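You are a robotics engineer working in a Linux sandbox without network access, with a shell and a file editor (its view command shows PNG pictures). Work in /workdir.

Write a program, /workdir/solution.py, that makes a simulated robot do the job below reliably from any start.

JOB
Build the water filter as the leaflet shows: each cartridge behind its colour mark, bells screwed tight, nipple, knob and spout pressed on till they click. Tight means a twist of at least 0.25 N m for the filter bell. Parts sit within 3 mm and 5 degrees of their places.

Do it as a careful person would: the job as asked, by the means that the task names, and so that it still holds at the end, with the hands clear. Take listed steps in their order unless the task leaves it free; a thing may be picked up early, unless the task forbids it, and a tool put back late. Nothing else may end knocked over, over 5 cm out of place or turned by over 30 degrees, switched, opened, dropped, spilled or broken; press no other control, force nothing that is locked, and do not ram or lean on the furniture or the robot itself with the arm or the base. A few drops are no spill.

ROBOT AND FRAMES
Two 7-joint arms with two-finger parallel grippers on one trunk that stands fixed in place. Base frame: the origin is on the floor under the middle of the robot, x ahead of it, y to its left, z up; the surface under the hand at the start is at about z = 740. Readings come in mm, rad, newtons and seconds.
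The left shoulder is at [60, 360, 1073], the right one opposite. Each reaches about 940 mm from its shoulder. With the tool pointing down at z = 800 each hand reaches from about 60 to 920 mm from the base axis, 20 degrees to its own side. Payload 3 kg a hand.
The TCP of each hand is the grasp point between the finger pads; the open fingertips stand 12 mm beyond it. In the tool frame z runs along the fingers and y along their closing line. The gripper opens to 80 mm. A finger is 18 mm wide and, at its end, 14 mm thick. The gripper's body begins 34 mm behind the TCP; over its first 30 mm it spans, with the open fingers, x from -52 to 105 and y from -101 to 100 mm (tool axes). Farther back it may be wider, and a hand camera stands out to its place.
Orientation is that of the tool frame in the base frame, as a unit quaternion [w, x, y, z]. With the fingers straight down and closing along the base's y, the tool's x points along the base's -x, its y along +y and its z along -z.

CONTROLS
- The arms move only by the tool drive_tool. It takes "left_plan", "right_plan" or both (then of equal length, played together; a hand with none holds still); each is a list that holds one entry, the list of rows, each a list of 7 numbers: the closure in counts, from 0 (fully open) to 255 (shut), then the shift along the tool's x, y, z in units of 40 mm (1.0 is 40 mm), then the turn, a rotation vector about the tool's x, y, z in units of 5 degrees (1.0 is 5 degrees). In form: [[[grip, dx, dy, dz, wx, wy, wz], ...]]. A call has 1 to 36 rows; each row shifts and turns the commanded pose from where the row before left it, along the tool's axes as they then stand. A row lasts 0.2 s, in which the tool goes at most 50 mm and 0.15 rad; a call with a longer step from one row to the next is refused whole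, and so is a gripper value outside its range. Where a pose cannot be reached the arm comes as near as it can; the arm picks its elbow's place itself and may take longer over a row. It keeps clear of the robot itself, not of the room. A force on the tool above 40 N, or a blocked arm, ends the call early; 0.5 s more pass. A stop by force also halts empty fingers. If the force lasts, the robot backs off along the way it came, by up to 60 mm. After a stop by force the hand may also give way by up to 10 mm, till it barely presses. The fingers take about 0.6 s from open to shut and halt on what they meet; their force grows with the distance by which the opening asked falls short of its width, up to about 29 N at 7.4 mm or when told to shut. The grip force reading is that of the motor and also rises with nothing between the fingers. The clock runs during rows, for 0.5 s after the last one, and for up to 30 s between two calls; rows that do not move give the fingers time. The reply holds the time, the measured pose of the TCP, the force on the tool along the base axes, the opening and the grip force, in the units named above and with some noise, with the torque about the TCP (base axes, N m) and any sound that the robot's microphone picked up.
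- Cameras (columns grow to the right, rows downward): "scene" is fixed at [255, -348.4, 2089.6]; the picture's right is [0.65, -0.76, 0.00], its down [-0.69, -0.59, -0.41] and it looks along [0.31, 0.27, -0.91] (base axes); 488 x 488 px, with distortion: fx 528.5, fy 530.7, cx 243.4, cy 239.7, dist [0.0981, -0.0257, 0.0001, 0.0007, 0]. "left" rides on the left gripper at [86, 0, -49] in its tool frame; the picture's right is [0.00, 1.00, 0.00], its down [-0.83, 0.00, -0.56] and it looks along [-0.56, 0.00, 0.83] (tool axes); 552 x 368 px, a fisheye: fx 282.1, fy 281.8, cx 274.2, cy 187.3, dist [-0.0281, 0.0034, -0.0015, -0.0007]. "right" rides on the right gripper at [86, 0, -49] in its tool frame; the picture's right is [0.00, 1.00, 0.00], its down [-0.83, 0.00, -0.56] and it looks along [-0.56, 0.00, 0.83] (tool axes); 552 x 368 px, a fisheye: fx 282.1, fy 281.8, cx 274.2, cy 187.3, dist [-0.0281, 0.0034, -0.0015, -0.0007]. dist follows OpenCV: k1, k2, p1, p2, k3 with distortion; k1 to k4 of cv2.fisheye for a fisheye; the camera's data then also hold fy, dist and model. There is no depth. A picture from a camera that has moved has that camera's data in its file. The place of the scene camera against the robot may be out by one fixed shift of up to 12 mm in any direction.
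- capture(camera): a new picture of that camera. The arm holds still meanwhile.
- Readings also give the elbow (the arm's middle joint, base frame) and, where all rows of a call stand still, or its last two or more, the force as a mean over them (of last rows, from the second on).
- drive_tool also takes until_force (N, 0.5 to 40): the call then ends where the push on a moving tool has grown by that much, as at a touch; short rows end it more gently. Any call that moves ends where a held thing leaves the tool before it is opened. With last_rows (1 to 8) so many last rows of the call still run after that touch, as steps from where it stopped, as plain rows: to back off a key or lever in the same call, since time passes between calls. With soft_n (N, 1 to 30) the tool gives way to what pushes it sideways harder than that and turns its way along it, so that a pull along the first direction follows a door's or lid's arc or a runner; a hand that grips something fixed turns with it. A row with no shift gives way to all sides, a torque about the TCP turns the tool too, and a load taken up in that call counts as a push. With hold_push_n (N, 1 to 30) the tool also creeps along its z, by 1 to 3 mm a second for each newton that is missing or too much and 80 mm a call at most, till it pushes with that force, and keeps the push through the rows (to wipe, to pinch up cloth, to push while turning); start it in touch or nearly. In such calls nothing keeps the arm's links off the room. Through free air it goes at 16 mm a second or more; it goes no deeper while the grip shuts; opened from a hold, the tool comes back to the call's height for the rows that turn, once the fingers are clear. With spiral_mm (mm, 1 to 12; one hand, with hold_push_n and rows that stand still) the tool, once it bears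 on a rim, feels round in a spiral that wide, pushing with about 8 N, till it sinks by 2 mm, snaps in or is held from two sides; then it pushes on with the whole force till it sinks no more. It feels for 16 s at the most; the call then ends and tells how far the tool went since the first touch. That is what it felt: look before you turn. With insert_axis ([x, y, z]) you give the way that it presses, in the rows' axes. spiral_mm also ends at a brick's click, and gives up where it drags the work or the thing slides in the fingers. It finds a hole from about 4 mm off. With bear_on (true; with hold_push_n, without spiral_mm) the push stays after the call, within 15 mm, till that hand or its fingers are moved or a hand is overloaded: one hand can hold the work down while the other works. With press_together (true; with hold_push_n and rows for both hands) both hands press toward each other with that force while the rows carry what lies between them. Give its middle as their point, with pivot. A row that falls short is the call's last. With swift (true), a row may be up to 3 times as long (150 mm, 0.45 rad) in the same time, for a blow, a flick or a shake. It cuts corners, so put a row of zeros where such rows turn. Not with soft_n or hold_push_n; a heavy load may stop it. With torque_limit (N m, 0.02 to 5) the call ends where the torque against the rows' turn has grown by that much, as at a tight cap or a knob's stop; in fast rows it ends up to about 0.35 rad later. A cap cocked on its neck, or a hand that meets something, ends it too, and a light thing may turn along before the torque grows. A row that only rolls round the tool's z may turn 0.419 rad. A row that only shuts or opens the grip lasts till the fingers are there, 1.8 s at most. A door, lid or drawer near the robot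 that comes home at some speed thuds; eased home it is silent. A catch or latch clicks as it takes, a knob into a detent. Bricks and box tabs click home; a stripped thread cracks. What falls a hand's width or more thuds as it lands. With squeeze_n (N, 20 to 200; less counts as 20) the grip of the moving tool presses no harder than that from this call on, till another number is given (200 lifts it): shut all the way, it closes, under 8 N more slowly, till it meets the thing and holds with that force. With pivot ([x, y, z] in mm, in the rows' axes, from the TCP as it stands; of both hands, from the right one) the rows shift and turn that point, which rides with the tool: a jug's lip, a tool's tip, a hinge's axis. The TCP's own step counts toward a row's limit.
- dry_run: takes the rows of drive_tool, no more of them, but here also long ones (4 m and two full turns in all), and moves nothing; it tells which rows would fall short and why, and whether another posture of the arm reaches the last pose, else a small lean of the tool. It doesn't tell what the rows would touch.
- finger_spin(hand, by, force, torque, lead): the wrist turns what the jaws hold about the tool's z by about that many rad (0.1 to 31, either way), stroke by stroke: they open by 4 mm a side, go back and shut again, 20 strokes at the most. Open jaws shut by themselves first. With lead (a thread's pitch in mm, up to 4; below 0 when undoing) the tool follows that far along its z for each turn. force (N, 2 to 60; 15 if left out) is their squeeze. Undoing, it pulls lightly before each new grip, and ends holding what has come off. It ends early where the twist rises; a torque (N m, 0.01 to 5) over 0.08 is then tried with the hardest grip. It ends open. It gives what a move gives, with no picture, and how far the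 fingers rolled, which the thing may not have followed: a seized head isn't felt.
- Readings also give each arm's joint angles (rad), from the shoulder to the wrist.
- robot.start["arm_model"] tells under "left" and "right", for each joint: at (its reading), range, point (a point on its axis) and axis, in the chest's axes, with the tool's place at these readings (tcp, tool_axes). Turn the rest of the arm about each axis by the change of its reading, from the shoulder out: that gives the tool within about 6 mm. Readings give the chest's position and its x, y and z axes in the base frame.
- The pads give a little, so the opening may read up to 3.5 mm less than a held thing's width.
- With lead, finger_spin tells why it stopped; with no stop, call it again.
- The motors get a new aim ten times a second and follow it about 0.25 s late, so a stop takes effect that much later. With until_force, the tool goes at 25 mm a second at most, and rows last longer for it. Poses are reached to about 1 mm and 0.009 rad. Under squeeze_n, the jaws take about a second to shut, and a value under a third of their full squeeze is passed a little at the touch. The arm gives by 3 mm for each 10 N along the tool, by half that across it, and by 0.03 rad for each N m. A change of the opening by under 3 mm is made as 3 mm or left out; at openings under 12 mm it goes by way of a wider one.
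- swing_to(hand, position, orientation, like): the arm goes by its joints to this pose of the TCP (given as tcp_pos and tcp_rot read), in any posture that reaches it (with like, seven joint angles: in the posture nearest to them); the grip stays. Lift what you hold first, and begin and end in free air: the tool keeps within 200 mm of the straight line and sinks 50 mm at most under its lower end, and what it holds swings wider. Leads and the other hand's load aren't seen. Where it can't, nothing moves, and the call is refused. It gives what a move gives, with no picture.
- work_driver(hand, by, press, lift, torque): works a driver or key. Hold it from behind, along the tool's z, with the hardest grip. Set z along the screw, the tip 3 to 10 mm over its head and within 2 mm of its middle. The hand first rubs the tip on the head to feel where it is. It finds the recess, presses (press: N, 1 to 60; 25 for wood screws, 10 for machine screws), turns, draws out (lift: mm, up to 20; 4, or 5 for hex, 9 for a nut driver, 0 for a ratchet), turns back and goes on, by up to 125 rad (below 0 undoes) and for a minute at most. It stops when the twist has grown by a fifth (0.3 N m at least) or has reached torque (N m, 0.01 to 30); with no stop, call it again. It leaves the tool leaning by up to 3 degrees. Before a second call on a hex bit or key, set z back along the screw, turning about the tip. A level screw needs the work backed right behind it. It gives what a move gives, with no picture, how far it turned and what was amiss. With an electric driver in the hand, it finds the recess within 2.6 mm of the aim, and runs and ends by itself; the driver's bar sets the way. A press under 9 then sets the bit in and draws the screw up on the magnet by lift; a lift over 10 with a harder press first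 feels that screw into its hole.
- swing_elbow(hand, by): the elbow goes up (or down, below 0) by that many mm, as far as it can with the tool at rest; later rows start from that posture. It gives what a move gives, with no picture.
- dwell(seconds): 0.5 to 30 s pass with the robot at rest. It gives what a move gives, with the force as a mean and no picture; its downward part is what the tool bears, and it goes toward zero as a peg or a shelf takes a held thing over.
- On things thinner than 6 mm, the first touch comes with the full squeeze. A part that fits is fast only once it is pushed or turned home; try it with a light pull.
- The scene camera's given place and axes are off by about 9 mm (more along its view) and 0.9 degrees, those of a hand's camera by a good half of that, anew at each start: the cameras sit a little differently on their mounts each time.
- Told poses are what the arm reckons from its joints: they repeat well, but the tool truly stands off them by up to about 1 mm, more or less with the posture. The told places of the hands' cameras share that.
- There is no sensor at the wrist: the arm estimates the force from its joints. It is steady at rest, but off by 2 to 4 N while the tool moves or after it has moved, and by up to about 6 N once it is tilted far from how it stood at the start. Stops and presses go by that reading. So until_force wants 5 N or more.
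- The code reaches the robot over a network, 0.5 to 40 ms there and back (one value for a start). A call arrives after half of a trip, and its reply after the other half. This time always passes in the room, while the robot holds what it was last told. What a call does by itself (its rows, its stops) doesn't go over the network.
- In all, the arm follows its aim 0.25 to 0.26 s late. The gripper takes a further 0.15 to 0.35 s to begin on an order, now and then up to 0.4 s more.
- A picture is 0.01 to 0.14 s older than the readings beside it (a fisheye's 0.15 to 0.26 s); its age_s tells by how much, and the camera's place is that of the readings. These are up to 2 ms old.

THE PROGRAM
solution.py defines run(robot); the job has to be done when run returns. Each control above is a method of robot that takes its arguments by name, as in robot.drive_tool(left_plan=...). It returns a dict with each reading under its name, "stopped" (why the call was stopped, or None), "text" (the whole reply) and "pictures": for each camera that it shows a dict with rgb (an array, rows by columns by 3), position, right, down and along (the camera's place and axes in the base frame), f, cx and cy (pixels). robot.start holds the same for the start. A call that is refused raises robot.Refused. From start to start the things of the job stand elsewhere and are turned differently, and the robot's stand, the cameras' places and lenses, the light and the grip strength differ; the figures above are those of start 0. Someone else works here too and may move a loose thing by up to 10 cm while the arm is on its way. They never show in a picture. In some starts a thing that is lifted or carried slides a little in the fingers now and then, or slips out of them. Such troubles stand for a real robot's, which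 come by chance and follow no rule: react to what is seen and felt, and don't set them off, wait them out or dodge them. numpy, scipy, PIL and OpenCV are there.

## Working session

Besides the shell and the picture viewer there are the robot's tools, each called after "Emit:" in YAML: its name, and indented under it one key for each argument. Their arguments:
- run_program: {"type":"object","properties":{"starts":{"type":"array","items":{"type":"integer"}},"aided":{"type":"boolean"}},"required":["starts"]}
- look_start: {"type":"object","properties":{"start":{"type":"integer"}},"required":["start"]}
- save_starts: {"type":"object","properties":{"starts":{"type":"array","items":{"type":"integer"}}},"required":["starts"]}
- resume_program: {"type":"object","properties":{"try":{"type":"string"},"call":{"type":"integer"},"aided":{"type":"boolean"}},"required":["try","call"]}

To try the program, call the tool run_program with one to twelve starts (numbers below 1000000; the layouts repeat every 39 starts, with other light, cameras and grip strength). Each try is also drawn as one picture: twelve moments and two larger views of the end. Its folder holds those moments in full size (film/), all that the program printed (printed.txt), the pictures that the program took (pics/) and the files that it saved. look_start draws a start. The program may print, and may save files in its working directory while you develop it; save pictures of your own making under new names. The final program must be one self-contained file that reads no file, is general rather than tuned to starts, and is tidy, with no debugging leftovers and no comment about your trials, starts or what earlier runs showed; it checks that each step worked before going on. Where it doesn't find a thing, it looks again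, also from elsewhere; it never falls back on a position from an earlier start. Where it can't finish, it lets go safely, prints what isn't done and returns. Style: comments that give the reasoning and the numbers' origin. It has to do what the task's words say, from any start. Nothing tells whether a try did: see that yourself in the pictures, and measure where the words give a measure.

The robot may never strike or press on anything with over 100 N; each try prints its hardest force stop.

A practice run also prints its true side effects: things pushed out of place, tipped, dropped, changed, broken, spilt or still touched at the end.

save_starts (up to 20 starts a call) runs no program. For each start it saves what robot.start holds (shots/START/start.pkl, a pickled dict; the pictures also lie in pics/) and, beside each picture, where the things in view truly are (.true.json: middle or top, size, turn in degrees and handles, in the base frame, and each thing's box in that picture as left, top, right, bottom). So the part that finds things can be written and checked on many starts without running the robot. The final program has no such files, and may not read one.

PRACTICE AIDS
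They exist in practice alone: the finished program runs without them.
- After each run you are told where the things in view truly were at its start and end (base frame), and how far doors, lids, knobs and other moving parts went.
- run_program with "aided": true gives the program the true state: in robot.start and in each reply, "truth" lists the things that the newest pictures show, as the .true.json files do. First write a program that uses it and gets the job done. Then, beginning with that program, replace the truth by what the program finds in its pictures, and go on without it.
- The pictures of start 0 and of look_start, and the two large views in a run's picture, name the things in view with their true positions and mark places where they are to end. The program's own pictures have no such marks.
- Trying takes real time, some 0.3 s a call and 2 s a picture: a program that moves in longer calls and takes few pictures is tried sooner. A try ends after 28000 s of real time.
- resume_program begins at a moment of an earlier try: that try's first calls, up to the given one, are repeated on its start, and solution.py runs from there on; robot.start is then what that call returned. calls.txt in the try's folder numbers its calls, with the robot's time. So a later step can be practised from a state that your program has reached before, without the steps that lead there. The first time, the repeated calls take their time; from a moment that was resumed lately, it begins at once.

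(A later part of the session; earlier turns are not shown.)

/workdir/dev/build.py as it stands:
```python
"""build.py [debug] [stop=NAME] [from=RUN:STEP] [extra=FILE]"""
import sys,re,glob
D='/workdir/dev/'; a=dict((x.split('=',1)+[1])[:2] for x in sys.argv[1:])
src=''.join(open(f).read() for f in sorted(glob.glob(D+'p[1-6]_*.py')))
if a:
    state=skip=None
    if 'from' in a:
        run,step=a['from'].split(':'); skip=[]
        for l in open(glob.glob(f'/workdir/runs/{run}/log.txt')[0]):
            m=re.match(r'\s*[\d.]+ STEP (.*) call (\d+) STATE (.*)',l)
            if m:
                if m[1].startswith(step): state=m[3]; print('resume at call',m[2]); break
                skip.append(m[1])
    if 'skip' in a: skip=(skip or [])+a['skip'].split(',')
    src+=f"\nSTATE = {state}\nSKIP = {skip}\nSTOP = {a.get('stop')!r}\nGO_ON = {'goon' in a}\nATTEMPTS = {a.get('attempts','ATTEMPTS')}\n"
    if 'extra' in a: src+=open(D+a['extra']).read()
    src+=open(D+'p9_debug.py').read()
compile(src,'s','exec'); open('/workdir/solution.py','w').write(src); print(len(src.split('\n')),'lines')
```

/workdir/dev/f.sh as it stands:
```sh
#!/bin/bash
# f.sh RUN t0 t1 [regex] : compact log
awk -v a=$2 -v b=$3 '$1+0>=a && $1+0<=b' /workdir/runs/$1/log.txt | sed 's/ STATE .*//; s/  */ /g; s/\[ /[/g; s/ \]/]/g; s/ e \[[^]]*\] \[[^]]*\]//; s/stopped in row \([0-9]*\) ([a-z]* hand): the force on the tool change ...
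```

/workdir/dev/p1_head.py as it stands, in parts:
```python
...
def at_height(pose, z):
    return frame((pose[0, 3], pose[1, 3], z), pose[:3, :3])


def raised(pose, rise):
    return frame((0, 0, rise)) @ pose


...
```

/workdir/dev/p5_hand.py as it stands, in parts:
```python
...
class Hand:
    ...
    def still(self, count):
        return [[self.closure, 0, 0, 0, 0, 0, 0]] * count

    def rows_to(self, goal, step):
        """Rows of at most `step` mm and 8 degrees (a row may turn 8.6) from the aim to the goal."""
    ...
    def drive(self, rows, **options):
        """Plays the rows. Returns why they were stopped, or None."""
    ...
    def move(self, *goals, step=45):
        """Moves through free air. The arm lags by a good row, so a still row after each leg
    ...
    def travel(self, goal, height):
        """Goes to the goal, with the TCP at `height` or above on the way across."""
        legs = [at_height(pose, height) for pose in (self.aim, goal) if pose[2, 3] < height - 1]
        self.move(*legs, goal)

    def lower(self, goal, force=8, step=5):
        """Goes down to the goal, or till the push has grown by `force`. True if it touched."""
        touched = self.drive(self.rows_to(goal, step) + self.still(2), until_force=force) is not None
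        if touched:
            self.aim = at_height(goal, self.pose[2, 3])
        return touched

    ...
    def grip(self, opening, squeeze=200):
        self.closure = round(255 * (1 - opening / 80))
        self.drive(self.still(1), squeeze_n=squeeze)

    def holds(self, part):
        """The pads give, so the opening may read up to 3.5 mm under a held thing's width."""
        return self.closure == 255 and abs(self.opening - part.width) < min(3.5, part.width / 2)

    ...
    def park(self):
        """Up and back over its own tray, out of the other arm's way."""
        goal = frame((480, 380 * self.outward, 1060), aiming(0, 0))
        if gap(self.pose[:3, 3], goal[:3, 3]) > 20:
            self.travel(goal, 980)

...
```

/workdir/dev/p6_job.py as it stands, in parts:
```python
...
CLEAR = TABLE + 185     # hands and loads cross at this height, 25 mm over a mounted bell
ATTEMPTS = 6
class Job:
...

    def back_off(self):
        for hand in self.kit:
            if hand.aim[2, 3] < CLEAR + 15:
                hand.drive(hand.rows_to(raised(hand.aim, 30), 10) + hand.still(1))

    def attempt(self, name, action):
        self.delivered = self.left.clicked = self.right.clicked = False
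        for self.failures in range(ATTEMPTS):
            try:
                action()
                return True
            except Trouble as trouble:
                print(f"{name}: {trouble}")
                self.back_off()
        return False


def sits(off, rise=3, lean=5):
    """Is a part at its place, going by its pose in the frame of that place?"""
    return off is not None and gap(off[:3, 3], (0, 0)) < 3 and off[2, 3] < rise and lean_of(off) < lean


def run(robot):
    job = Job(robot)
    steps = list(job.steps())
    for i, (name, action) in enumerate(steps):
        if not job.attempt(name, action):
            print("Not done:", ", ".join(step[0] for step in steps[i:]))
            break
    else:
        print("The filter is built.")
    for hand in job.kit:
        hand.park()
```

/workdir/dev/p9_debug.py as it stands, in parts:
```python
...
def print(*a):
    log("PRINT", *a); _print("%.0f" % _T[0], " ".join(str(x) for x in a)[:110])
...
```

```bash
cd /workdir; python3 - <<'EOF'
p='dev/p6_job.py'; s=open(p).read()
old=s[s.index("    def back_off(self):"):s.index("def sits(")]
new='''    def back_off(self):
        """Lifts the hands off whatever they may bear on."""
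        for hand in self.kit:
            hand.aim = hand.pose
            if hand.aim[2, 3] < CLEAR + 15:
                hand.drive(hand.rows_to(raised(hand.aim, 30), 10) + hand.still(2))

    def put_back(self, hand):
        """Sets a held part down where it was taken from, and opens the fingers."""
        for part in self.kit[hand]:
            if hand.holds(part):
                goal = self.source @ self.grasp
                hand.travel(raised(goal, 30), (at_height(self.source, CLEAR) @ self.grasp)[2, 3])
                hand.lower(goal, force=6, step=3)
                hand.grip(part.opening)
                hand.move(raised(hand.aim, 25), step=15)

    def attempt(self, name, action):
        """Tries a step till it has worked. Each attempt starts from what is seen and felt then."""
        self.delivered = self.left.clicked = self.right.clicked = False
        for self.failures in range(ATTEMPTS):
            try:
                action()
                return True
            except (Trouble, self.robot.Refused) as trouble:
                print(f"{name}: {trouble}")
                self.back_off()
        return False


'''
s=s.replace(old,new)
old=s[s.index("    for hand in job.kit:\n        hand.park()"):]
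new='''    for hand in job.kit:
        job.attempt(f"clearing the {hand.side} hand", lambda: (job.put_back(hand), hand.park()))
'''
s=s.replace(old,new)
open(p,'w').write(s)
EOF
grep -c . runs/022_start3/log.txt; W=170 dev/f.sh 022_start3 0 1000 'STEP|PRINT|TOUCH|fit ring' | head -50; grep -h "rose to" runs/021_start4/log.txt | cut -c1-600
```

```text
137
 0.0 STEP finding the base with the right hand call 0
 20.5 STEP finding the base with the left hand call 15
 42.4 STEP seal ring 3 call 28
 50.0 fit ring v33 sc 0.54 [613.6 390.51 751.99] lean [0. 0.] yaw -8.9 vs exp [-0.08 0.08 -0.01] [-0. 0. 0.] | err [1.6 0.51 -0.01] tilt 0 yaw -102.0
 54.9 fit ring v36 sc 0.35 [615.32 390.57 752.26] lean [0. 0.] yaw -8.9 vs exp [1.16 0.24 0.27] [-0. -0. 0.] | err [3.32 0.57 0.26] tilt 0 yaw -102.0
 62.8 fit ring v40 sc 0.82 [664.33 -93.04 927.33] lean [0.2 0.19] yaw -36.7 vs exp [0.25 -1.49 1.99] [-0.4 0.1 0.] | err [-1.66 -0.03 1.33] tilt 1 yaw -134.0
 62.8 fit ring v40 sc 0.86 [665.31 -93.36 926.88] lean [-0.01 0.6] yaw -36.7 vs exp [1.23 -1.17 1.54] [-0.6 -0.31 -0.] | err [-0.69 -0.34 0.88] tilt 1 yaw -134.0
 65.1 fit ring v42 sc 0.70 [684.19 -106.1 800.13] lean [-0.21 -0.01] yaw -36.6 vs exp [0.01 -0.05 0.6] [0.07 0.03 0.] | err [-0.81 -0.1 1.13] tilt 1 yaw -134.0
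 65.1 fit ring v42 sc 0.70 [684.06 -106.07 800.14] lean [0.02 -0.15] yaw -36.6 vs exp [-0.12 -0.11 0.61] [0.05 0.3 0.] | err [-0.94 -0.08 1.14] tilt 1 yaw -134.0
 94.4 fit ring v57 sc 0.91 [683.88 -105.13 775.02] lean [-0.11 -0.15] yaw -179.8 vs exp [0.36 -0.33 1.02] [-0.15 0.11 0.] | err [-0.13 -1.13 1.02] tilt 0 yaw -136.0
 94.4 STEP seal ring 2 call 57
 102.8 fit ring v63 sc 0.42 [577.53 217. 751.98] lean [0. -0.] yaw -9.8 vs exp [0.2 -0.47 -0.02] [0. 0. -0.] | err [1.53 -1. -0.02] tilt 0 yaw -102.0
 107.8 fit ring v66 sc 0.37 [578.38 216.29 752.05] lean [0. -0.] yaw -9.8 vs exp [0.96 -0.55 0.07] [0. 0. -0.] | err [2.38 -1.71 0.05] tilt 0 yaw -102.0
 114.7 fit ring v70 sc 0.87 [663.41 -5.35 927.59] lean [-0.43 -0.19] yaw -31.2 vs exp [0.19 1.56 2.15] [0.05 0.02 -0.] | err [-0.6 0.65 1.59] tilt 1 yaw -121.0
 114.7 fit ring v70 sc 0.89 [663.93 -6.03 927.26] lean [-0.76 0.09] yaw -31.2 vs exp [0.99 1.25 1.82] [-0.02 -0.4 0.] | err [-0.09 -0.03 1.25] tilt 1 yaw -121.0
 116.9 fit ring v72 sc 0.55 [684.27 -19.5 800.32] lean [-0.05 0.03] yaw -31.2 vs exp [-0.07 -0.16 0.7] [-0.14 -0.03 -0.] | err [0.27 0.5 1.32] tilt 0 yaw -121.0
 116.9 fit ring v72 sc 0.55 [684.22 -19.03 800.64] lean [1.44 -0.38] yaw -31.2 vs exp [-0.36 0.21 1.02] [-0.56 1.47 -0.] | err [0.27 0.96 1.64] tilt 0 yaw -121.0
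 137.3 #82 r [684. -19.5 798.] hd119 tl0 F [-1.4, -0.3, 1.0] o 50.9 g 0.0 ["TOUCH row 12
 152.6 fit ring v91 sc 0.90 [683.33 -19.91 774.67] lean [-0.29 -0.32] yaw -179.9 vs exp [0.38 -0.16 0.67] [-0.32 0.29 0.] | err [-0.68 -0.92 0.67] tilt 0 yaw -120.0
 152.6 STEP seal ring 1 call 91
 161.2 fit ring v97 sc 0.56 [595.29 304.66 752.01] lean [0. 0.] yaw -8.9 vs exp [-0.15 -0.18 0.01] [-0. 0. -0.] | err [1.29 0.66 0.01] tilt 0 yaw -102.0
 166.2 fit ring v100 sc 0.26 [597.1 304. 752.13] lean [0. 0.] yaw -8.9 vs exp [1.27 0.07 0.11] [-0. -0. 0.] | err [3.1 0. 0.13] tilt 0 yaw -102.0
 173.1 fit ring v104 sc 0.88 [663.38 79.3 926.8] lean [0.22 0.04] yaw -35.3 vs exp [0.14 -1.05 2.13] [-0.07 -0.01 -0.] | err [-0.61 0.3 0.8] tilt 0 yaw -131.0
 173.1 fit ring v104 sc 0.89 [663.91 79.16 926.6] lean [-0.09 0.21] yaw -35.3 vs exp [0.65 -0.86 1.93] [-0.03 -0.37 -0.] | err [-0.09 0.16 0.6] tilt 0 yaw -131.0
 175.3 fit ring v106 sc 0.64 [684.09 65.42 800.08] lean [-0.11 0.17] yaw -35.3 vs exp [-0.06 0.04 -0.03] [0.05 0.01 0.] | err [0.09 -0.57 1.08] tilt 0 yaw -131.0
 175.3 fit ring v106 sc 0.66 [683.7 65.53 800.19] lean [0.44 -0.15] yaw -35.4 vs exp [-0.43 -0.1 0.09] [-0.02 0.65 -0.] | err [-0.28 -0.48 1.19] tilt 0 yaw -131.0
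 200.5 fit ring v121 sc 0.91 [683.8 66.22 774.62] lean [-0.56 0.28] yaw -179.9 vs exp [0.37 -0.3 0.62] [0.28 0.56 0.] | err [-0.22 -0.77 0.62] tilt 0 yaw -131.0
 316.9   #180 l [752.8  62.2 890.3] hd-165 tl1 e [-0.08 -0.65 -5.7 ] [   0.82   -0.48 -141.11] F [-0.88, -1.59, 0.47] o 72.6 g 0.1 ['fingers rolled: 12.252', 'strokes: 6', 'stopped: the twist at the wrist rose to the torque asked for']
 458.3   #227 r [750.6 -23.7 896. ] hd26 tl0 e [ 0.13 -0.75  0.  ] [ 0.25 -0.06  0.4 ] F [-0.73, 1.22, 1.85] o 72.0 g 0.0 ['fingers rolled: 0.0', 'strokes: 2', 'stopped: the twist at the wrist rose to the torque asked for']
 559.3   #257 r [ 748.  -108.5  889.5] hd64 tl0 e [ 0.93  0.72 -6.5 ] [-0.46 -0.08 44.28] F [-1.82, 1.1, 1.49] o 72.6 g 0.0 ['fingers rolled: 12.741', 'strokes: 7', 'stopped: the twist at the wrist rose to the torque asked for']
```

```bash
cd /workdir; python3 dev/build.py debug; W=260 dev/f.sh 021_start4 380 470 | tail -25
```

```text
1105 lines
 436.0 #218 r [753.3 -22.7 890.4] hd16 tl1 F [-0.58, 0.44, 1.24] o 72.6 g 0.0 ['fingers rolled: 13.718', 'strokes: 7']
 436.7 #219 r [753.3 -22.8 890.4] hd16 tl0 F [-0.59, 0.87, 1.3] o 72.6 g 0.1 
 438.9 #220 r [753.2 -23.6 939.9] hd26 tl1 F [-0.1, 0.04, 0.31] o 72.6 g 0.1 
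 438.9 PRINT screwing bell 2 tight: the bell is not tight yet
 440.2 #221 r [753. -22.9 970.4] hd26 tl1 F [-1.7, 0.8, 1.2] o 72.6 g 0.1 
 440.9 #222 r [753. -23. 970.2] hd26 tl1 F [-1.71, 0.77, 1.22] o 72.6 g 0.1 
 442.0 #223 r [749.8 -21.9 951.] hd26 tl0 F [-1.78, 1.64, 2.31] o 72.6 g 0.0 
 442.0 fit base v224 sc 0.88 [726.48 -22.23 739.91] lean [0. 0.] yaw -91.7 vs exp [0.15 0.59 -0.09] [0. -0. 0.42] | err [-0.52 0.77 -0.09] tilt 0 yaw -92.0
 443.3 #225 r [750.3 -23. 931.4] hd26 tl0 F [-0.37, 1.09, 1.25] o 72.6 g 0.0 
 445.8 #226 r [750.1 -22.8 896.] hd26 tl0 F [-0.25, 0.9, 1.47] o 72.6 g 0.0 
 458.3 #227 r [750.6 -23.7 896.] hd26 tl0 F [-0.73, 1.22, 1.85] o 72.0 g 0.0 ['fingers rolled: 0.0', 'strokes: 2', 'stopped: the twist at the wrist rose to the torque asked for']
 459.1 #228 r [750.6 -23.7 896.] hd26 tl0 F [-0.72, 1.16, 1.83] o 72.0 g 0.0 
 461.2 #229 r [750.7 -23.9 946.] hd25 tl0 F [-1.4, -0.15, 1.73] o 72.0 g 0.1 
 462.7 #230 r [750.1 -22.5 955.5] hd25 tl0 F [-0.31, 0.48, 0.0] o 72.0 g 0.1 
 462.7 fit base v231 sc 0.88 [726.32 -21.78 739.81] lean [0. 0.] yaw -91.8 vs exp [-0.45 -0.17 -0.19] [0. -0. -0.12] | err [-0.68 1.22 -0.19] tilt 0 yaw -92.0
 462.7 fit bell v231 sc 0.77 [750.18 -22.35 778.09] lean [0.05 -0.44] yaw 178.2 vs exp [0.13 -0.19 0.09] [-0.44 -0.06 0.] | err [-0.77 1.19 0.09] tilt 0 yaw -73.0
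 462.7 STEP setting on bell 3 call 231
 465.6 #232 r [618.6 -343.1 1061.1] hd0 tl0 F [-2.01, 1.37, 0.64] o 72.0 g 0.0 
```

Emit:
run_program:
  starts: [39,40,41,42,46,47,48,49,50,51,52,53]
  aided: true

```text
start 39: the program ran to its end; ended at 749 s after 372 calls; force stops 0; side effects: none; picture: runs/023_start39/film.png
truly, at the start (base frame, mm): filter base middle [667.0, -27.0, 769.0], turned -89.0 degrees; seal ring middle [598.0, 386.0, 754.0], turned -96.0 degrees; sediment cartridge middle [776.0, 279.0, 792.0], turned -96.0 degrees; seal ring middle [589.0, 299.0, 754.0], turned -96.0 degrees; carbon cartridge middle [766.0, 192.0, 792.0], turned -96.0 degrees; seal ring middle [579.0, 211.0, 754.0], turned -96.0 degrees; ceramic cartridge middle [785.0, 367.0, 792.0], turned -96.0 degrees; filter bell middle [750.0, -240.0, 804.0], turned -88.0 degrees; filter bell middle [754.0, -328.0, 804.0], turned -88.0 degrees; filter bell middle [757.0, -416.0, 804.0], turned -88.0 degrees; hose nipple middle [679.0, 219.0, 770.0], turned -96.0 degrees; swan spout middle [601.0, -386.0, 817.0], turned 2.0 degrees; tap knob middle [576.0, -265.0, 755.0], turned -88.0 degrees; baking tray middle [669.0, -332.0, 749.0], turned -88.0 degrees; aluminium tray middle [686.0, 289.0, 749.0], turned -96.0 degrees; yellow t-shirt middle [810.0, 583.0, 766.0], its own corners (two of the hem, then the upper outer ends) [[775.0, 600.0, 742.0], [761.0, 581.0, 742.0], [809.0, 497.0, 741.0], [723.0, 680.0, 741.0]], the middle of its top edge [820.0, 637.0, 741.0], 24% lying open
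truly, at the end (base frame, mm): filter base middle [667.0, -26.0, 769.0], turned -91.0 degrees; seal ring middle [688.0, -112.0, 776.0], turned -131.0 degrees; sediment cartridge middle [692.0, 59.0, 822.0], turned -116.0 degrees; seal ring middle [692.0, 60.0, 776.0], turned -135.0 degrees; carbon cartridge middle [690.0, -27.0, 822.0], turned -95.0 degrees; seal ring middle [690.0, -26.0, 776.0], turned -129.0 degrees; ceramic cartridge middle [689.0, -112.0, 822.0], turned -155.0 degrees; filter bell middle [692.0, 59.0, 838.0], turned -90.0 degrees; filter bell middle [691.0, -27.0, 838.0], turned -83.0 degrees; filter bell middle [689.0, -113.0, 838.0], turned -58.0 degrees; hose nipple middle [626.0, 87.0, 800.0], turned -108.0 degrees; swan spout middle [592.0, -136.0, 848.0], turned -92.0 degrees; tap knob middle [623.0, -68.0, 791.0], turned -81.0 degrees; baking tray middle [669.0, -332.0, 749.0], turned -88.0 degrees; aluminium tray middle [686.0, 289.0, 749.0], turned -96.0 degrees
148 seal ring 2: the ring does not lie flat round the neck
746 The filter is built.
end 749 s, 372 calls

start 40: the program ran to its end; ended at 721 s after 351 calls; force stops 0; side effects: none; picture: runs/023_start40/film.png
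truly, at the start (base frame, mm): filter base middle [648.0, -26.0, 769.0], turned -96.0 degrees; seal ring middle [593.0, 399.0, 754.0], turned -98.0 degrees; sediment cartridge middle [767.0, 286.0, 792.0], turned -98.0 degrees; seal ring middle [581.0, 312.0, 754.0], turned -98.0 degrees; carbon cartridge middle [755.0, 199.0, 792.0], turned -98.0 degrees; seal ring middle [569.0, 224.0, 754.0], turned -98.0 degrees; ceramic cartridge middle [779.0, 373.0, 792.0], turned -98.0 degrees; filter bell middle [771.0, -263.0, 804.0], turned -95.0 degrees; filter bell middle [763.0, -351.0, 804.0], turned -95.0 degrees; filter bell middle [756.0, -439.0, 804.0], turned -95.0 degrees; hose nipple middle [668.0, 229.0, 770.0], turned -98.0 degrees; swan spout middle [604.0, -389.0, 817.0], turned -5.0 degrees; tap knob middle [595.0, -266.0, 755.0], turned -95.0 degrees; aluminium tray middle [678.0, 298.0, 749.0], turned -98.0 degrees; baking tray middle [678.0, -344.0, 749.0], turned -95.0 degrees; filter leaflet middle [958.0, -26.0, 873.0], turned -90.0 degrees
truly, at the end (base frame, mm): filter base middle [649.0, -25.0, 769.0], turned -97.0 degrees; seal ring middle [663.0, -113.0, 776.0], turned -136.0 degrees; sediment cartridge middle [682.0, 57.0, 822.0], turned -128.0 degrees; seal ring middle [673.0, -28.0, 776.0], turned -129.0 degrees; carbon cartridge middle [672.0, -28.0, 822.0], turned -98.0 degrees; seal ring middle [682.0, 58.0, 776.0], turned -113.0 degrees; ceramic cartridge middle [663.0, -113.0, 822.0], turned -152.0 degrees; filter bell middle [663.0, -113.0, 838.0], turned -77.0 degrees; filter bell middle [682.0, 58.0, 838.0], turned -92.0 degrees; filter bell middle [672.0, -28.0, 838.0], turned -65.0 degrees; hose nipple middle [619.0, 91.0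, 800.0], turned -113.0 degrees; swan spout middle [564.0, -128.0, 848.0], turned -98.0 degrees; tap knob middle [601.0, -63.0, 791.0], turned -85.0 degrees; baking tray middle [678.0, -344.0, 749.0], turned -95.0 degrees; aluminium tray middle [678.0, 298.0, 749.0], turned -98.0 degrees
718 The filter is built.
end 721 s, 351 calls

start 41: the program ran to its end; ended at 741 s after 369 calls; force stops 0; side effects: none; picture: runs/023_start41/film.png
truly, at the start (base frame, mm): filter base middle [671.0, 21.0, 769.0], turned -89.0 degrees; seal ring middle [607.0, 451.0, 754.0], turned -100.0 degrees; sediment cartridge middle [777.0, 333.0, 792.0], turned -100.0 degrees; seal ring middle [592.0, 364.0, 754.0], turned -100.0 degrees; carbon cartridge middle [762.0, 246.0, 792.0], turned -100.0 degrees; seal ring middle [577.0, 277.0, 754.0], turned -100.0 degrees; ceramic cartridge middle [792.0, 419.0, 792.0], turned -100.0 degrees; filter bell middle [752.0, -200.0, 804.0], turned -92.0 degrees; filter bell middle [748.0, -288.0, 804.0], turned -92.0 degrees; filter bell middle [745.0, -375.0, 804.0], turned -92.0 degrees; hose nipple middle [677.0, 279.0, 770.0], turned -100.0 degrees; swan spout middle [591.0, -333.0, 817.0], turned -2.0 degrees; tap knob middle [576.0, -211.0, 755.0], turned -92.0 degrees; baking tray middle [663.0, -284.0, 749.0], turned -92.0 degrees; aluminium tray middle [688.0, 348.0, 749.0], turned -100.0 degrees
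truly, at the end (base frame, mm): filter base middle [671.0, 22.0, 769.0], turned -90.0 degrees; seal ring middle [695.0, -64.0, 776.0], turned -123.0 degrees; sediment cartridge middle [695.0, 108.0, 822.0], turned -125.0 degrees; seal ring middle [694.0, 22.0, 776.0], turned -121.0 degrees; carbon cartridge middle [695.0, 22.0, 822.0], turned -95.0 degrees; seal ring middle [695.0, 108.0, 776.0], turned -105.0 degrees; ceramic cartridge middle [695.0, -64.0, 822.0], turned -149.0 degrees; filter bell middle [695.0, 22.0, 838.0], turned -88.0 degrees; filter bell middle [695.0, -64.0, 838.0], turned -67.0 degrees; filter bell middle [695.0, 108.0, 838.0], turned -90.0 degrees; hose nipple middle [628.0, 134.0, 800.0], turned -114.0 degrees; swan spout middle [599.0, -90.0, 848.0], turned -91.0 degrees; tap knob middle [628.0, -21.0, 791.0], turned -78.0 degrees; aluminium tray middle [688.0, 348.0, 749.0], turned -100.0 degrees; baking tray middle [663.0, -284.0, 749.0], turned -92.0 degrees
738 The filter is built.
end 741 s, 369 calls

start 42: the program ran to its end; ended at 717 s after 352 calls; force stops 0; side effects: none; picture: runs/023_start42/film.png
truly, at the start (base frame, mm): filter base middle [660.0, -20.0, 769.0], turned -90.0 degrees; seal ring middle [612.0, 390.0, 754.0], turned -102.0 degrees; sediment cartridge middle [778.0, 265.0, 792.0], turned -102.0 degrees; seal ring middle [594.0, 304.0, 754.0], turned -102.0 degrees; carbon cartridge middle [760.0, 179.0, 792.0], turned -102.0 degrees; seal ring middle [576.0, 218.0, 754.0], turned -102.0 degrees; ceramic cartridge middle [796.0, 351.0, 792.0], turned -102.0 degrees; filter bell middle [762.0, -267.0, 804.0], turned -93.0 degrees; filter bell middle [758.0, -355.0,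 804.0], turned -93.0 degrees; filter bell middle [753.0, -443.0, 804.0], turned -93.0 degrees; hose nipple middle [675.0, 216.0, 770.0], turned -102.0 degrees; swan spout middle [600.0, -399.0, 817.0], turned -3.0 degrees; tap knob middle [586.0, -276.0, 755.0], turned -93.0 degrees; baking tray middle [673.0, -351.0, 749.0], turned -93.0 degrees; aluminium tray middle [690.0, 284.0, 749.0], turned -102.0 degrees
truly, at the end (base frame, mm): filter base middle [661.0, -20.0, 769.0], turned -91.0 degrees; seal ring middle [685.0, -21.0, 776.0], turned -134.0 degrees; sediment cartridge middle [685.0, 66.0, 822.0], turned -125.0 degrees; seal ring middle [686.0, 66.0, 776.0], turned -129.0 degrees; carbon cartridge middle [684.0, -20.0, 822.0], turned -94.0 degrees; seal ring middle [684.0, -105.0, 776.0], turned -127.0 degrees; ceramic cartridge middle [684.0, -106.0, 822.0], turned -148.0 degrees; filter bell middle [684.0, -106.0, 838.0], turned -73.0 degrees; filter bell middle [685.0, 66.0, 838.0], turned -91.0 degrees; filter bell middle [685.0, -20.0, 838.0], turned -53.0 degrees; hose nipple middle [619.0, 93.0, 800.0], turned -114.0 degrees; swan spout middle [588.0, -131.0, 848.0], turned -91.0 degrees; tap knob middle [617.0, -62.0, 791.0], turned -83.0 degrees; baking tray middle [673.0, -351.0, 749.0], turned -93.0 degrees; aluminium tray middle [690.0, 284.0, 749.0], turned -102.0 degrees
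714 The filter is built.
end 717 s, 352 calls

start 46: the program ran to its end; ended at 738 s after 369 calls; force stops 0; side effects: none; picture: runs/023_start46/film.png
truly, at the start (base frame, mm): filter base middle [710.0, 30.0, 769.0], turned -90.0 degrees; seal ring middle [662.0, 441.0, 754.0], turned -102.0 degrees; sediment cartridge middle [828.0, 315.0, 792.0], turned -102.0 degrees; seal ring middle [644.0, 354.0, 754.0], turned -102.0 degrees; carbon cartridge middle [810.0, 229.0, 792.0], turned -102.0 degrees; seal ring middle [626.0, 268.0, 754.0], turned -102.0 degrees; ceramic cartridge middle [846.0, 401.0, 792.0], turned -102.0 degrees; filter bell middle [795.0, -186.0, 804.0], turned -87.0 degrees; filter bell middle [799.0, -274.0, 804.0], turned -87.0 degrees; filter bell middle [804.0, -362.0, 804.0], turned -87.0 degrees; hose nipple middle [725.0, 266.0, 770.0], turned -102.0 degrees; swan spout middle [647.0, -333.0, 817.0], turned 3.0 degrees; tap knob middle [621.0, -213.0, 755.0], turned -87.0 degrees; baking tray middle [715.0, -278.0, 749.0], turned -87.0 degrees; aluminium tray middle [740.0, 334.0, 749.0], turned -102.0 degrees
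truly, at the end (base frame, mm): filter base middle [712.0, 31.0, 769.0], turned -91.0 degrees; seal ring middle [733.0, -55.0, 776.0], turned -130.0 degrees; sediment cartridge middle [737.0, 117.0, 822.0], turned -131.0 degrees; seal ring middle [735.0, 31.0, 776.0], turned -134.0 degrees; carbon cartridge middle [735.0, 31.0, 822.0], turned -95.0 degrees; seal ring middle [738.0, 117.0, 776.0], turned -92.0 degrees; ceramic cartridge middle [733.0, -55.0, 822.0], turned -148.0 degrees; filter bell middle [738.0, 117.0, 838.0], turned -91.0 degrees; filter bell middle [736.0, 31.0, 838.0], turned -91.0 degrees; filter bell middle [733.0, -55.0, 838.0], turned -59.0 degrees; hose nipple middle [671.0, 144.0, 800.0], turned -113.0 degrees; swan spout middle [637.0, -79.0, 848.0], turned -91.0 degrees; tap knob middle [667.0, -11.0, 791.0], turned -58.0 degrees; baking tray middle [714.0, -278.0, 749.0], turned -87.0 degrees; aluminium tray middle [740.0, 334.0, 749.0], turned -102.0 degrees
107 seal ring 2: the seal ring is no longer where it was
649 knob: the knob is no longer where it was
735 The filter is built.
end 738 s, 369 calls

start 47: the program ran to its end; ended at 720 s after 354 calls; force stops 0; side effects: none; picture: runs/023_start47/film.png
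truly, at the start (base frame, mm): filter base middle [682.0, 72.0, 769.0], turned -86.0 degrees; seal ring middle [662.0, 491.0, 754.0], turned -102.0 degrees; sediment cartridge middle [828.0, 365.0, 792.0], turned -102.0 degrees; seal ring middle [644.0, 404.0, 754.0], turned -102.0 degrees; carbon cartridge middle [810.0, 279.0, 792.0], turned -102.0 degrees; seal ring middle [626.0, 318.0, 754.0], turned -102.0 degrees; ceramic cartridge middle [846.0, 451.0, 792.0], turned -102.0 degrees; filter bell middle [810.0, -139.0, 804.0], turned -89.0 degrees; filter bell middle [811.0, -227.0, 804.0], turned -89.0 degrees; filter bell middle [813.0, -315.0, 804.0], turned -89.0 degrees; hose nipple middle [725.0, 316.0, 770.0], turned -102.0 degrees; swan spout middle [657.0, -281.0, 817.0], turned 1.0 degrees; tap knob middle [635.0, -160.0, 755.0], turned -89.0 degrees; baking tray middle [726.0, -228.0, 749.0], turned -89.0 degrees; aluminium tray middle [740.0, 384.0, 749.0], turned -102.0 degrees
truly, at the end (base frame, mm): filter base middle [684.0, 74.0, 769.0], turned -88.0 degrees; seal ring middle [710.0, -11.0, 776.0], turned -122.0 degrees; sediment cartridge middle [705.0, 160.0, 822.0], turned -128.0 degrees; seal ring middle [707.0, 74.0, 776.0], turned -123.0 degrees; carbon cartridge middle [708.0, 74.0, 822.0], turned -142.0 degrees; seal ring middle [705.0, 161.0, 776.0], turned -106.0 degrees; ceramic cartridge middle [710.0, -11.0, 822.0], turned -145.0 degrees; filter bell middle [708.0, 74.0, 838.0], turned -100.0 degrees; filter bell middle [710.0, -11.0, 838.0], turned -69.0 degrees; filter bell middle [705.0, 160.0, 838.0], turned -90.0 degrees; hose nipple middle [637.0, 184.0, 800.0], turned -115.0 degrees; swan spout middle [615.0,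 -40.0, 848.0], turned -89.0 degrees; tap knob middle [642.0, 30.0, 791.0], turned -150.0 degrees; aluminium tray middle [740.0, 384.0, 749.0], turned -102.0 degrees; baking tray middle [726.0, -228.0, 749.0], turned -89.0 degrees
716 The filter is built.
end 720 s, 354 calls

start 48: the program ran to its end; ended at 760 s after 370 calls; force stops 0; side effects: none; picture: runs/023_start48/film.png
truly, at the start (base frame, mm): filter base middle [710.0, -70.0, 769.0], turned -90.0 degrees; seal ring middle [662.0, 340.0, 754.0], turned -102.0 degrees; sediment cartridge middle [828.0, 215.0, 792.0], turned -102.0 degrees; seal ring middle [644.0, 254.0, 754.0], turned -102.0 degrees; carbon cartridge middle [810.0, 129.0, 792.0], turned -102.0 degrees; seal ring middle [626.0, 168.0, 754.0], turned -102.0 degrees; ceramic cartridge middle [846.0, 301.0, 792.0], turned -102.0 degrees; filter bell middle [821.0, -284.0, 804.0], turned -92.0 degrees; filter bell middle [817.0, -372.0, 804.0], turned -92.0 degrees; filter bell middle [814.0, -460.0, 804.0], turned -92.0 degrees; hose nipple middle [725.0, 165.0, 770.0], turned -102.0 degrees; swan spout middle [660.0, -417.0, 817.0], turned -3.0 degrees; tap knob middle [646.0, -295.0, 755.0], turned -92.0 degrees; baking tray middle [732.0, -369.0, 749.0], turned -92.0 degrees; aluminium tray middle [740.0, 234.0, 749.0], turned -102.0 degrees
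truly, at the end (base frame, mm): filter base middle [707.0, -70.0, 769.0], turned -90.0 degrees; seal ring middle [731.0, -156.0, 776.0], turned -133.0 degrees; sediment cartridge middle [732.0, 16.0, 822.0], turned -118.0 degrees; seal ring middle [732.0, 16.0, 776.0], turned -124.0 degrees; carbon cartridge middle [731.0, -70.0, 822.0], turned -92.0 degrees; seal ring middle [731.0, -70.0, 776.0], turned -122.0 degrees; ceramic cartridge middle [731.0, -155.0, 822.0], turned -110.0 degrees; filter bell middle [731.0, -156.0, 838.0], turned -72.0 degrees; filter bell middle [732.0, 16.0, 838.0], turned -94.0 degrees; filter bell middle [731.0, -70.0, 838.0], turned -52.0 degrees; hose nipple middle [665.0, 43.0, 800.0], turned -113.0 degrees; swan spout middle [635.0, -183.0, 848.0], turned -87.0 degrees; tap knob middle [664.0, -112.0, 791.0], turned -46.0 degrees; baking tray middle [732.0, -369.0, 749.0], turned -92.0 degrees; aluminium tray middle [740.0, 234.0, 749.0], turned -102.0 degrees
726 spout: the spout did not click
757 The filter is built.
end 760 s, 370 calls

start 49: the program ran to its end; ended at 745 s after 355 calls; force stops 0; side effects: none; picture: runs/023_start49/film.png
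truly, at the start (base frame, mm): filter base middle [660.0, -128.0, 769.0], turned -91.0 degrees; seal ring middle [585.0, 294.0, 754.0], turned -99.0 degrees; sediment cartridge middle [758.0, 178.0, 792.0], turned -99.0 degrees; seal ring middle [572.0, 207.0, 754.0], turned -99.0 degrees; carbon cartridge middle [744.0, 91.0, 792.0], turned -99.0 degrees; seal ring middle [558.0, 120.0, 754.0], turned -99.0 degrees; ceramic cartridge middle [771.0, 265.0, 792.0], turned -99.0 degrees; filter bell middle [757.0, -340.0, 804.0], turned -90.0 degrees; filter bell middle [757.0, -428.0, 804.0], turned -90.0 degrees; filter bell middle [757.0, -516.0, 804.0], turned -90.0 degrees; hose nipple middle [658.0, 123.0, 770.0], turned -99.0 degrees; swan spout middle [601.0, -480.0, 817.0], turned 0.0 degrees; tap knob middle [582.0, -358.0, 755.0], turned -90.0 degrees; aluminium tray middle [669.0, 192.0, 749.0], turned -99.0 degrees; baking tray middle [672.0, -428.0, 749.0], turned -90.0 degrees
truly, at the end (base frame, mm): filter base middle [661.0, -127.0, 769.0], turned -92.0 degrees; seal ring middle [681.0, -213.0, 776.0], turned -133.0 degrees; sediment cartridge middle [688.0, -42.0, 822.0], turned -117.0 degrees; seal ring middle [688.0, -42.0, 776.0], turned -129.0 degrees; carbon cartridge middle [684.0, -128.0, 822.0], turned -106.0 degrees; seal ring middle [685.0, -128.0, 776.0], turned -124.0 degrees; ceramic cartridge middle [682.0, -214.0, 822.0], turned -115.0 degrees; filter bell middle [681.0, -214.0, 838.0], turned -63.0 degrees; filter bell middle [688.0, -42.0, 838.0], turned -45.0 degrees; filter bell middle [685.0, -128.0, 838.0], turned -51.0 degrees; hose nipple middle [622.0, -14.0, 800.0], turned -111.0 degrees; swan spout middle [584.0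, -236.0, 848.0], turned -93.0 degrees; tap knob middle [616.0, -169.0, 791.0], turned -81.0 degrees; baking tray middle [672.0, -428.0, 749.0], turned -90.0 degrees; aluminium tray middle [669.0, 192.0, 749.0], turned -99.0 degrees
742 The filter is built.
end 745 s, 355 calls

start 50: the program ran to its end; ended at 730 s after 359 calls; force stops 0; side effects: none; picture: runs/023_start50/film.png
truly, at the start (base frame, mm): filter base middle [645.0, -26.0, 769.0], turned -89.0 degrees; seal ring middle [612.0, 390.0, 754.0], turned -102.0 degrees; sediment cartridge middle [778.0, 265.0, 792.0], turned -102.0 degrees; seal ring middle [594.0, 304.0, 754.0], turned -102.0 degrees; carbon cartridge middle [760.0, 179.0, 792.0], turned -102.0 degrees; seal ring middle [576.0, 218.0, 754.0], turned -102.0 degrees; ceramic cartridge middle [796.0, 351.0, 792.0], turned -102.0 degrees; filter bell middle [753.0, -259.0, 804.0], turned -93.0 degrees; filter bell middle [748.0, -347.0, 804.0], turned -93.0 degrees; filter bell middle [744.0, -435.0, 804.0], turned -93.0 degrees; hose nipple middle [675.0, 216.0, 770.0], turned -102.0 degrees; swan spout middle [591.0, -391.0, 817.0], turned -3.0 degrees; tap knob middle [577.0, -269.0, 755.0], turned -93.0 degrees; baking tray middle [664.0, -343.0, 749.0], turned -93.0 degrees; aluminium tray middle [690.0, 284.0, 749.0], turned -102.0 degrees
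truly, at the end (base frame, mm): filter base middle [647.0, -24.0, 769.0], turned -91.0 degrees; seal ring middle [670.0, -110.0, 776.0], turned -133.0 degrees; sediment cartridge middle [671.0, 61.0, 822.0], turned -122.0 degrees; seal ring middle [671.0, 62.0, 776.0], turned -130.0 degrees; carbon cartridge middle [671.0, -24.0, 822.0], turned -96.0 degrees; seal ring middle [671.0, -25.0, 776.0], turned -129.0 degrees; ceramic cartridge middle [670.0, -110.0, 822.0], turned -155.0 degrees; filter bell middle [672.0, 61.0, 838.0], turned -85.0 degrees; filter bell middle [671.0, -25.0, 838.0], turned -89.0 degrees; filter bell middle [670.0, -111.0, 838.0], turned -55.0 degrees; hose nipple middle [605.0, 88.0, 800.0], turned -116.0 degrees; swan spout middle [574.0, -136.0, 848.0], turned -91.0 degrees; tap knob middle [603.0, -67.0, 791.0], turned -79.0 degrees; baking tray middle [664.0, -343.0, 749.0], turned -93.0 degrees; aluminium tray middle [690.0, 284.0, 749.0], turned -102.0 degrees
727 The filter is built.
end 730 s, 359 calls

start 51: the program ran to its end; ended at 753 s after 358 calls; force stops 0; side effects: none; picture: runs/023_start51/film.png
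truly, at the start (base frame, mm): filter base middle [737.0, -81.0, 769.0], turned -89.0 degrees; seal ring middle [635.0, 337.0, 754.0], turned -91.0 degrees; sediment cartridge middle [821.0, 244.0, 792.0], turned -91.0 degrees; seal ring middle [633.0, 249.0, 754.0], turned -91.0 degrees; carbon cartridge middle [819.0, 156.0, 792.0], turned -91.0 degrees; seal ring middle [631.0, 161.0, 754.0], turned -91.0 degrees; ceramic cartridge middle [823.0, 332.0, 792.0], turned -91.0 degrees; filter bell middle [796.0, -298.0, 804.0], turned -83.0 degrees; filter bell middle [808.0, -385.0, 804.0], turned -83.0 degrees; filter bell middle [819.0, -472.0, 804.0], turned -83.0 degrees; hose nipple middle [729.0, 177.0, 770.0], turned -91.0 degrees; swan spout middle [661.0, -456.0, 817.0], turned 7.0 degrees; tap knob middle [625.0, -338.0, 755.0], turned -83.0 degrees; aluminium tray middle [731.0, 247.0, 749.0], turned -91.0 degrees; baking tray middle [723.0, -396.0, 749.0], turned -83.0 degrees
truly, at the end (base frame, mm): filter base middle [738.0, -81.0, 769.0], turned -90.0 degrees; seal ring middle [762.0, -167.0, 776.0], turned -105.0 degrees; sediment cartridge middle [762.0, 5.0, 822.0], turned -110.0 degrees; seal ring middle [762.0, 4.0, 776.0], turned -129.0 degrees; carbon cartridge middle [762.0, -81.0, 822.0], turned -95.0 degrees; seal ring middle [762.0, -82.0, 776.0], turned -118.0 degrees; ceramic cartridge middle [762.0, -167.0, 822.0], turned -112.0 degrees; filter bell middle [762.0, -167.0, 838.0], turned -61.0 degrees; filter bell middle [762.0, 5.0, 838.0], turned -44.0 degrees; filter bell middle [762.0, -81.0, 838.0], turned -42.0 degrees; hose nipple middle [695.0, 31.0, 800.0], turned -103.0 degrees; swan spout middle [666.0, -193.0, 848.0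], turned -90.0 degrees; tap knob middle [695.0, -124.0, 791.0], turned -79.0 degrees; baking tray middle [723.0, -396.0, 749.0], turned -83.0 degrees; aluminium tray middle [731.0, 247.0, 749.0], turned -91.0 degrees
748 spout: the spout does not sit in its place
750 The filter is built.
end 753 s, 358 calls

start 52: the program ran to its end; ended at 750 s after 366 calls; force stops 0; side effects: none; picture: runs/023_start52/film.png
truly, at the start (base frame, mm): filter base middle [761.0, 17.0, 769.0], turned -89.0 degrees; seal ring middle [674.0, 449.0, 754.0], turned -93.0 degrees; sediment cartridge middle [856.0, 350.0, 792.0], turned -93.0 degrees; seal ring middle [668.0, 361.0, 754.0], turned -93.0 degrees; carbon cartridge middle [851.0, 262.0, 792.0], turned -93.0 degrees; seal ring middle [663.0, 273.0, 754.0], turned -93.0 degrees; ceramic cartridge middle [861.0, 438.0, 792.0], turned -93.0 degrees; filter bell middle [843.0, -208.0, 804.0], turned -84.0 degrees; filter bell middle [852.0, -295.0, 804.0], turned -84.0 degrees; filter bell middle [861.0, -383.0, 804.0], turned -84.0 degrees; hose nipple middle [762.0, 285.0, 770.0], turned -93.0 degrees; swan spout middle [703.0, -363.0, 817.0], turned 6.0 degrees; tap knob middle [671.0, -244.0, 755.0], turned -84.0 degrees; aluminium tray middle [766.0, 355.0, 749.0], turned -93.0 degrees; baking tray middle [768.0, -304.0, 749.0], turned -84.0 degrees
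truly, at the end (base frame, mm): filter base middle [761.0, 18.0, 769.0], turned -91.0 degrees; seal ring middle [784.0, -68.0, 776.0], turned -127.0 degrees; sediment cartridge middle [786.0, 104.0, 822.0], turned -118.0 degrees; seal ring middle [785.0, 18.0, 776.0], turned -130.0 degrees; carbon cartridge middle [785.0, 18.0, 822.0], turned -93.0 degrees; seal ring middle [786.0, 104.0, 776.0], turned -111.0 degrees; ceramic cartridge middle [784.0, -68.0, 822.0], turned -156.0 degrees; filter bell middle [784.0, -68.0, 838.0], turned -74.0 degrees; filter bell middle [785.0, 18.0, 838.0], turned -32.0 degrees; filter bell middle [786.0, 104.0, 838.0], turned -26.0 degrees; hose nipple middle [719.0, 131.0, 800.0], turned -101.0 degrees; swan spout middle [688.0, -93.0, 848.0], turned -91.0 degrees; tap knob middle [718.0, -24.0, 791.0], turned -78.0 degrees; aluminium tray middle [766.0, 355.0, 749.0], turned -93.0 degrees; baking tray middle [768.0, -304.0, 749.0], turned -84.0 degrees
153 seal ring 1: the hand met something on its way to the seal ring
503 setting on bell 3: the left hand fell short of its goal
747 The filter is built.
end 750 s, 366 calls

start 53: the program ran to its end; ended at 842 s after 428 calls; force stops 0; side effects: none; picture: runs/023_start53/film.png
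truly, at the start (base frame, mm): filter base middle [666.0, -32.0, 769.0], turned -91.0 degrees; seal ring middle [612.0, 390.0, 754.0], turned -102.0 degrees; sediment cartridge middle [778.0, 265.0, 792.0], turned -102.0 degrees; seal ring middle [594.0, 304.0, 754.0], turned -102.0 degrees; carbon cartridge middle [760.0, 179.0, 792.0], turned -102.0 degrees; seal ring middle [576.0, 218.0, 754.0], turned -102.0 degrees; ceramic cartridge middle [796.0, 351.0, 792.0], turned -102.0 degrees; filter bell middle [763.0, -238.0, 804.0], turned -89.0 degrees; filter bell middle [765.0, -326.0, 804.0], turned -89.0 degrees; filter bell middle [768.0, -414.0, 804.0], turned -89.0 degrees; hose nipple middle [675.0, 215.0, 770.0], turned -102.0 degrees; swan spout middle [612.0, -382.0, 817.0], turned 1.0 degrees; tap knob middle [589.0, -260.0, 755.0], turned -89.0 degrees; aluminium tray middle [690.0, 284.0, 749.0], turned -102.0 degrees
truly, at the end (base frame, mm): filter base middle [667.0, -32.0, 769.0], turned -92.0 degrees; seal ring middle [686.0, -119.0, 776.0], turned -129.0 degrees; sediment cartridge middle [694.0, 53.0, 822.0], turned -126.0 degrees; seal ring middle [695.0, 54.0, 776.0], turned -131.0 degrees; carbon cartridge middle [690.0, -33.0, 822.0], turned -108.0 degrees; seal ring middle [690.0, -33.0, 776.0], turned -120.0 degrees; ceramic cartridge middle [686.0, -118.0, 822.0], turned -155.0 degrees; filter bell middle [687.0, -119.0, 838.0], turned -69.0 degrees; filter bell middle [694.0, 53.0, 838.0], turned -90.0 degrees; filter bell middle [691.0, -33.0, 838.0], turned -63.0 degrees; hose nipple middle [628.0, 82.0, 800.0], turned -114.0 degrees; swan spout middle [590.0, -141.0, 848.0], turned -92.0 degrees; tap knob middle [622.0,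 -73.0, 791.0], turned -82.0 degrees; baking tray middle [680.0, -328.0, 749.0], turned -89.0 degrees; aluminium tray middle [690.0, 284.0, 749.0], turned -102.0 degrees
242 cartridge 2: the left hand was stopped in row 4 (left hand): the held thing left the tool; the commanded pose 
731 spout: the spout is not seen in the fingers
735 spout: the spout is not seen in the fingers
738 spout: the spout is not seen in the fingers
774 spout: the spout did not click
815 spout: the spout did not click
839 spout: the spout does not sit in its place
839 Not done: spout
end 842 s, 428 calls
```

```bash
cd /workdir; W=230 dev/f.sh 023_start53 705 850 'STEP|PRINT|TOUCH|fit spout|heard|spiral|went'
```

```text
 715.5 fit spout v346 sc 0.79 [609.82 -348.91 744.98] lean [0.3 -2.59] yaw -88.6 vs exp [-0.31 -0.39 -0.03] [-0.23 0.1 -0.11] | err [-1.07 0.87 -1.41] tilt 2 yaw 1.0
 720.2 fit spout v349 sc 0.84 [610.06 -349.26 744.98] lean [0.33 -2.45] yaw -88.9 vs exp [0.35 0.23 0.02] [-0.03 -0.14 -0.31] | err [-0.95 0.7 -1.33] tilt 2 yaw 1.0
 727.4 fit spout v353 sc 0.27 [593.36 -151.53 926.34] lean [-0.01 0.34] yaw 177.6 vs exp [0.01 0.66 1.39] [0.12 -0.02 -0.33] | err [-15.62 -2.9 17.33] tilt 23 yaw -82.0
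 727.4 fit spout v353 sc 0.26 [580.15 -155.91 934.13] lean [7.06 2.91] yaw -179.3 vs exp [13.05 5.54 9.17] [2.77 -7.09 2.99] | err [-19.74 -5.62 28.09] tilt 23 yaw -82.0
 730.6 fit spout v355 sc 0.04 [616.9 -142.09 801.96] lean [0.05 -0.18] yaw 177.1 vs exp [-0.11 0.28 2.43] [0.04 0.03 -0.28] | err [-14. -2.86 19.99] tilt 22 yaw -83.0
 730.6 fit spout v355 sc 0.20 [634.08 -135.9 809.08] lean [-10.14 -3.26] yaw -179.5 vs exp [-16.98 -6.71 9.55] [-3.22 10.23 3.39] | err [-9.2 -2.23 20.67] tilt 22 yaw -83.0
 730.6 PRINT spout: the spout is not seen in the fingers
 735.4 fit spout v358 sc 0.20 [591.86 -150.13 924.06] lean [0.05 -0.01] yaw 178.2 vs exp [0.01 0.02 -1.27] [-0.01 -0. 0.26] | err [-14.07 -2.25 16.09] tilt 22 yaw -82.0
 735.4 fit spout v358 sc 0.34 [603.23 -146.47 906.45] lean [-6.55 -1.93] yaw -177.4 vs exp [-11.24 -4.04 -18.87] [-1.9 6.62 4.68] | err [-10.78 -3.19 -5.41] tilt 22 yaw -82.0
 735.4 PRINT spout: the spout is not seen in the fingers
 737.7 fit spout v360 sc 0.23 [592.62 -151.46 925.48] lean [0.03 0.17] yaw 178.8 vs exp [-0.07 0.34 0.64] [0.16 0.02 0.78] | err [-14.33 -3.61 17.49] tilt 22 yaw -82.0
 737.7 fit spout v360 sc 0.32 [583.57 -155.04 934.41] lean [5.05 2.09] yaw -177.4 vs exp [8.86 4.25 9.57] [2.06 -5.02 4.71] | err [-16.94 -6.73 28.69] tilt 22 yaw -82.0
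 737.7 PRINT spout: the spout is not seen in the fingers
 740.1 fit spout v362 sc 0.25 [592.65 -151.61 925.6] lean [0. 0.19] yaw 178.7 vs exp [-0.1 0.5 0.77] [0.18 0.05 0.69] | err [-14.34 -3.7 17.6] tilt 22 yaw -82.0
 740.1 fit spout v362 sc 0.32 [581.32 -155.99 930.98] lean [6.24 2.52] yaw -177.7 vs exp [11.07 5.27 6.14] [2.5 -6.21 4.4] | err [-17.64 -6.95 25.69] tilt 22 yaw -82.0
 743.3 fit spout v364 sc 0.05 [617.47 -142.1 802.02] lean [-0.06 0.14] yaw 178.0 vs exp [0.06 0.03 2.31] [-0.03 -0.05 0.19] | err [-13.59 -2.94 19.98] tilt 21 yaw -83.0
 743.3 fit spout v364 sc 0.33 [609.06 -146.18 776.46] lean [4.31 2.29] yaw -179.6 vs exp [8.37 4.34 -23.24] [2.19 -4.4 2.66] | err [-16.43 -5.51 -3.61] tilt 21 yaw -83.0
 774.2 PRINT spout: the spout did not click
 778.0 fit spout v387 sc 0.15 [553.66 -159.99 923.81] lean [-0.08 0.2] yaw 177.5 vs exp [0.02 -0.21 -0.73] [-0.13 -0.01 0.17] | err [-17.41 -3.49 -5.23] tilt 27 yaw -84.0
 778.0 fit spout v387 sc 0.42 [576.58 -153.58 925.1] lean [-12.36 -3.4] yaw -176.6 vs exp [-22.58 -7.66 0.56] [-3.64 12.43 6.3] | err [-9.2 -4.55 -12.08] tilt 27 yaw -84.0
 781.4 fit spout v389 sc 0.28 [614. -142.83 799.89] lean [0.06 -0.17] yaw 177.9 vs exp [0.06 -0.09 -0.01] [-0.03 -0.02 0.59] | err [-11.91 -4.01 -10.08] tilt 14 yaw -92.0
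 781.4 fit spout v389 sc 0.47 [603.68 -144.77 797.15] lean [5.27 0.78] yaw 178.2 vs exp [10.28 2.33 -2.75] [1.12 -5.2 0.85] | err [-15.56 -4.86 -10.51] tilt 14 yaw -92.0
 814.7 PRINT spout: the spout did not click
 818.6 fit spout v414 sc 0.09 [559.24 -150.65 923.62] lean [0.28 0.08] yaw 178.3 vs exp [0.06 -0.22 -1.4] [-0.03 -0.01 0.84] | err [-13.39 -0.7 -17.24] tilt 19 yaw -88.0
 818.6 fit spout v414 sc 0.54 [580.63 -147.73 940.95] lean [-10.78 -1.33] yaw -178.9 vs exp [-21.1 -4.05 16.03] [-1.56 11.1 3.75] | err [-5.39 -0.96 -6.82] tilt 19 yaw -88.0
 821.9 fit spout v416 sc 0.28 [618.78 -142.57 801.48] lean [-0.01 0.14] yaw 177.7 vs exp [-0.01 -0.38 1.24] [-0.15 0.01 0.32] | err [-6.21 -1.21 -4.53] tilt 8 yaw -92.0
 821.9 fit spout v416 sc 0.52 [635.13 -142.2 809.88] lean [-8.46 -0.13] yaw 177.6 vs exp [-16.32 -1.46 9.64] [-0.79 8.47 0.28] | err [-0.16 -1.16 -1.19] tilt 8 yaw -92.0
 828.3 #418 r [621.7 -142. 885.5] hd3 tl22 F [-1.8, 1.3, 1.7] o 9.1 g 37.8 ["TOUCH row 17
 833.6 #422 r [621.7 -141.8 884.2] hd3 tl22 F [-5.94, -1.54, 16.89] o 9.1 g 38.1 ['heard: snap']
 839.2 fit spout v427 sc 0.20 [617.47 -143.67 773.9] lean [-0.09 0.82] yaw 177.8 vs exp [0.01 -0.06 -2.1] [0.81 0.13 0.54] | err [-1.62 -0.56 -2.17] tilt 0 yaw -92.0
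 839.2 PRINT spout: the spout does not sit in its place
 839.2 PRINT Not done: spout
 839.2 STEP clearing the left hand call 427
 839.2 STEP clearing the right hand call 427
```

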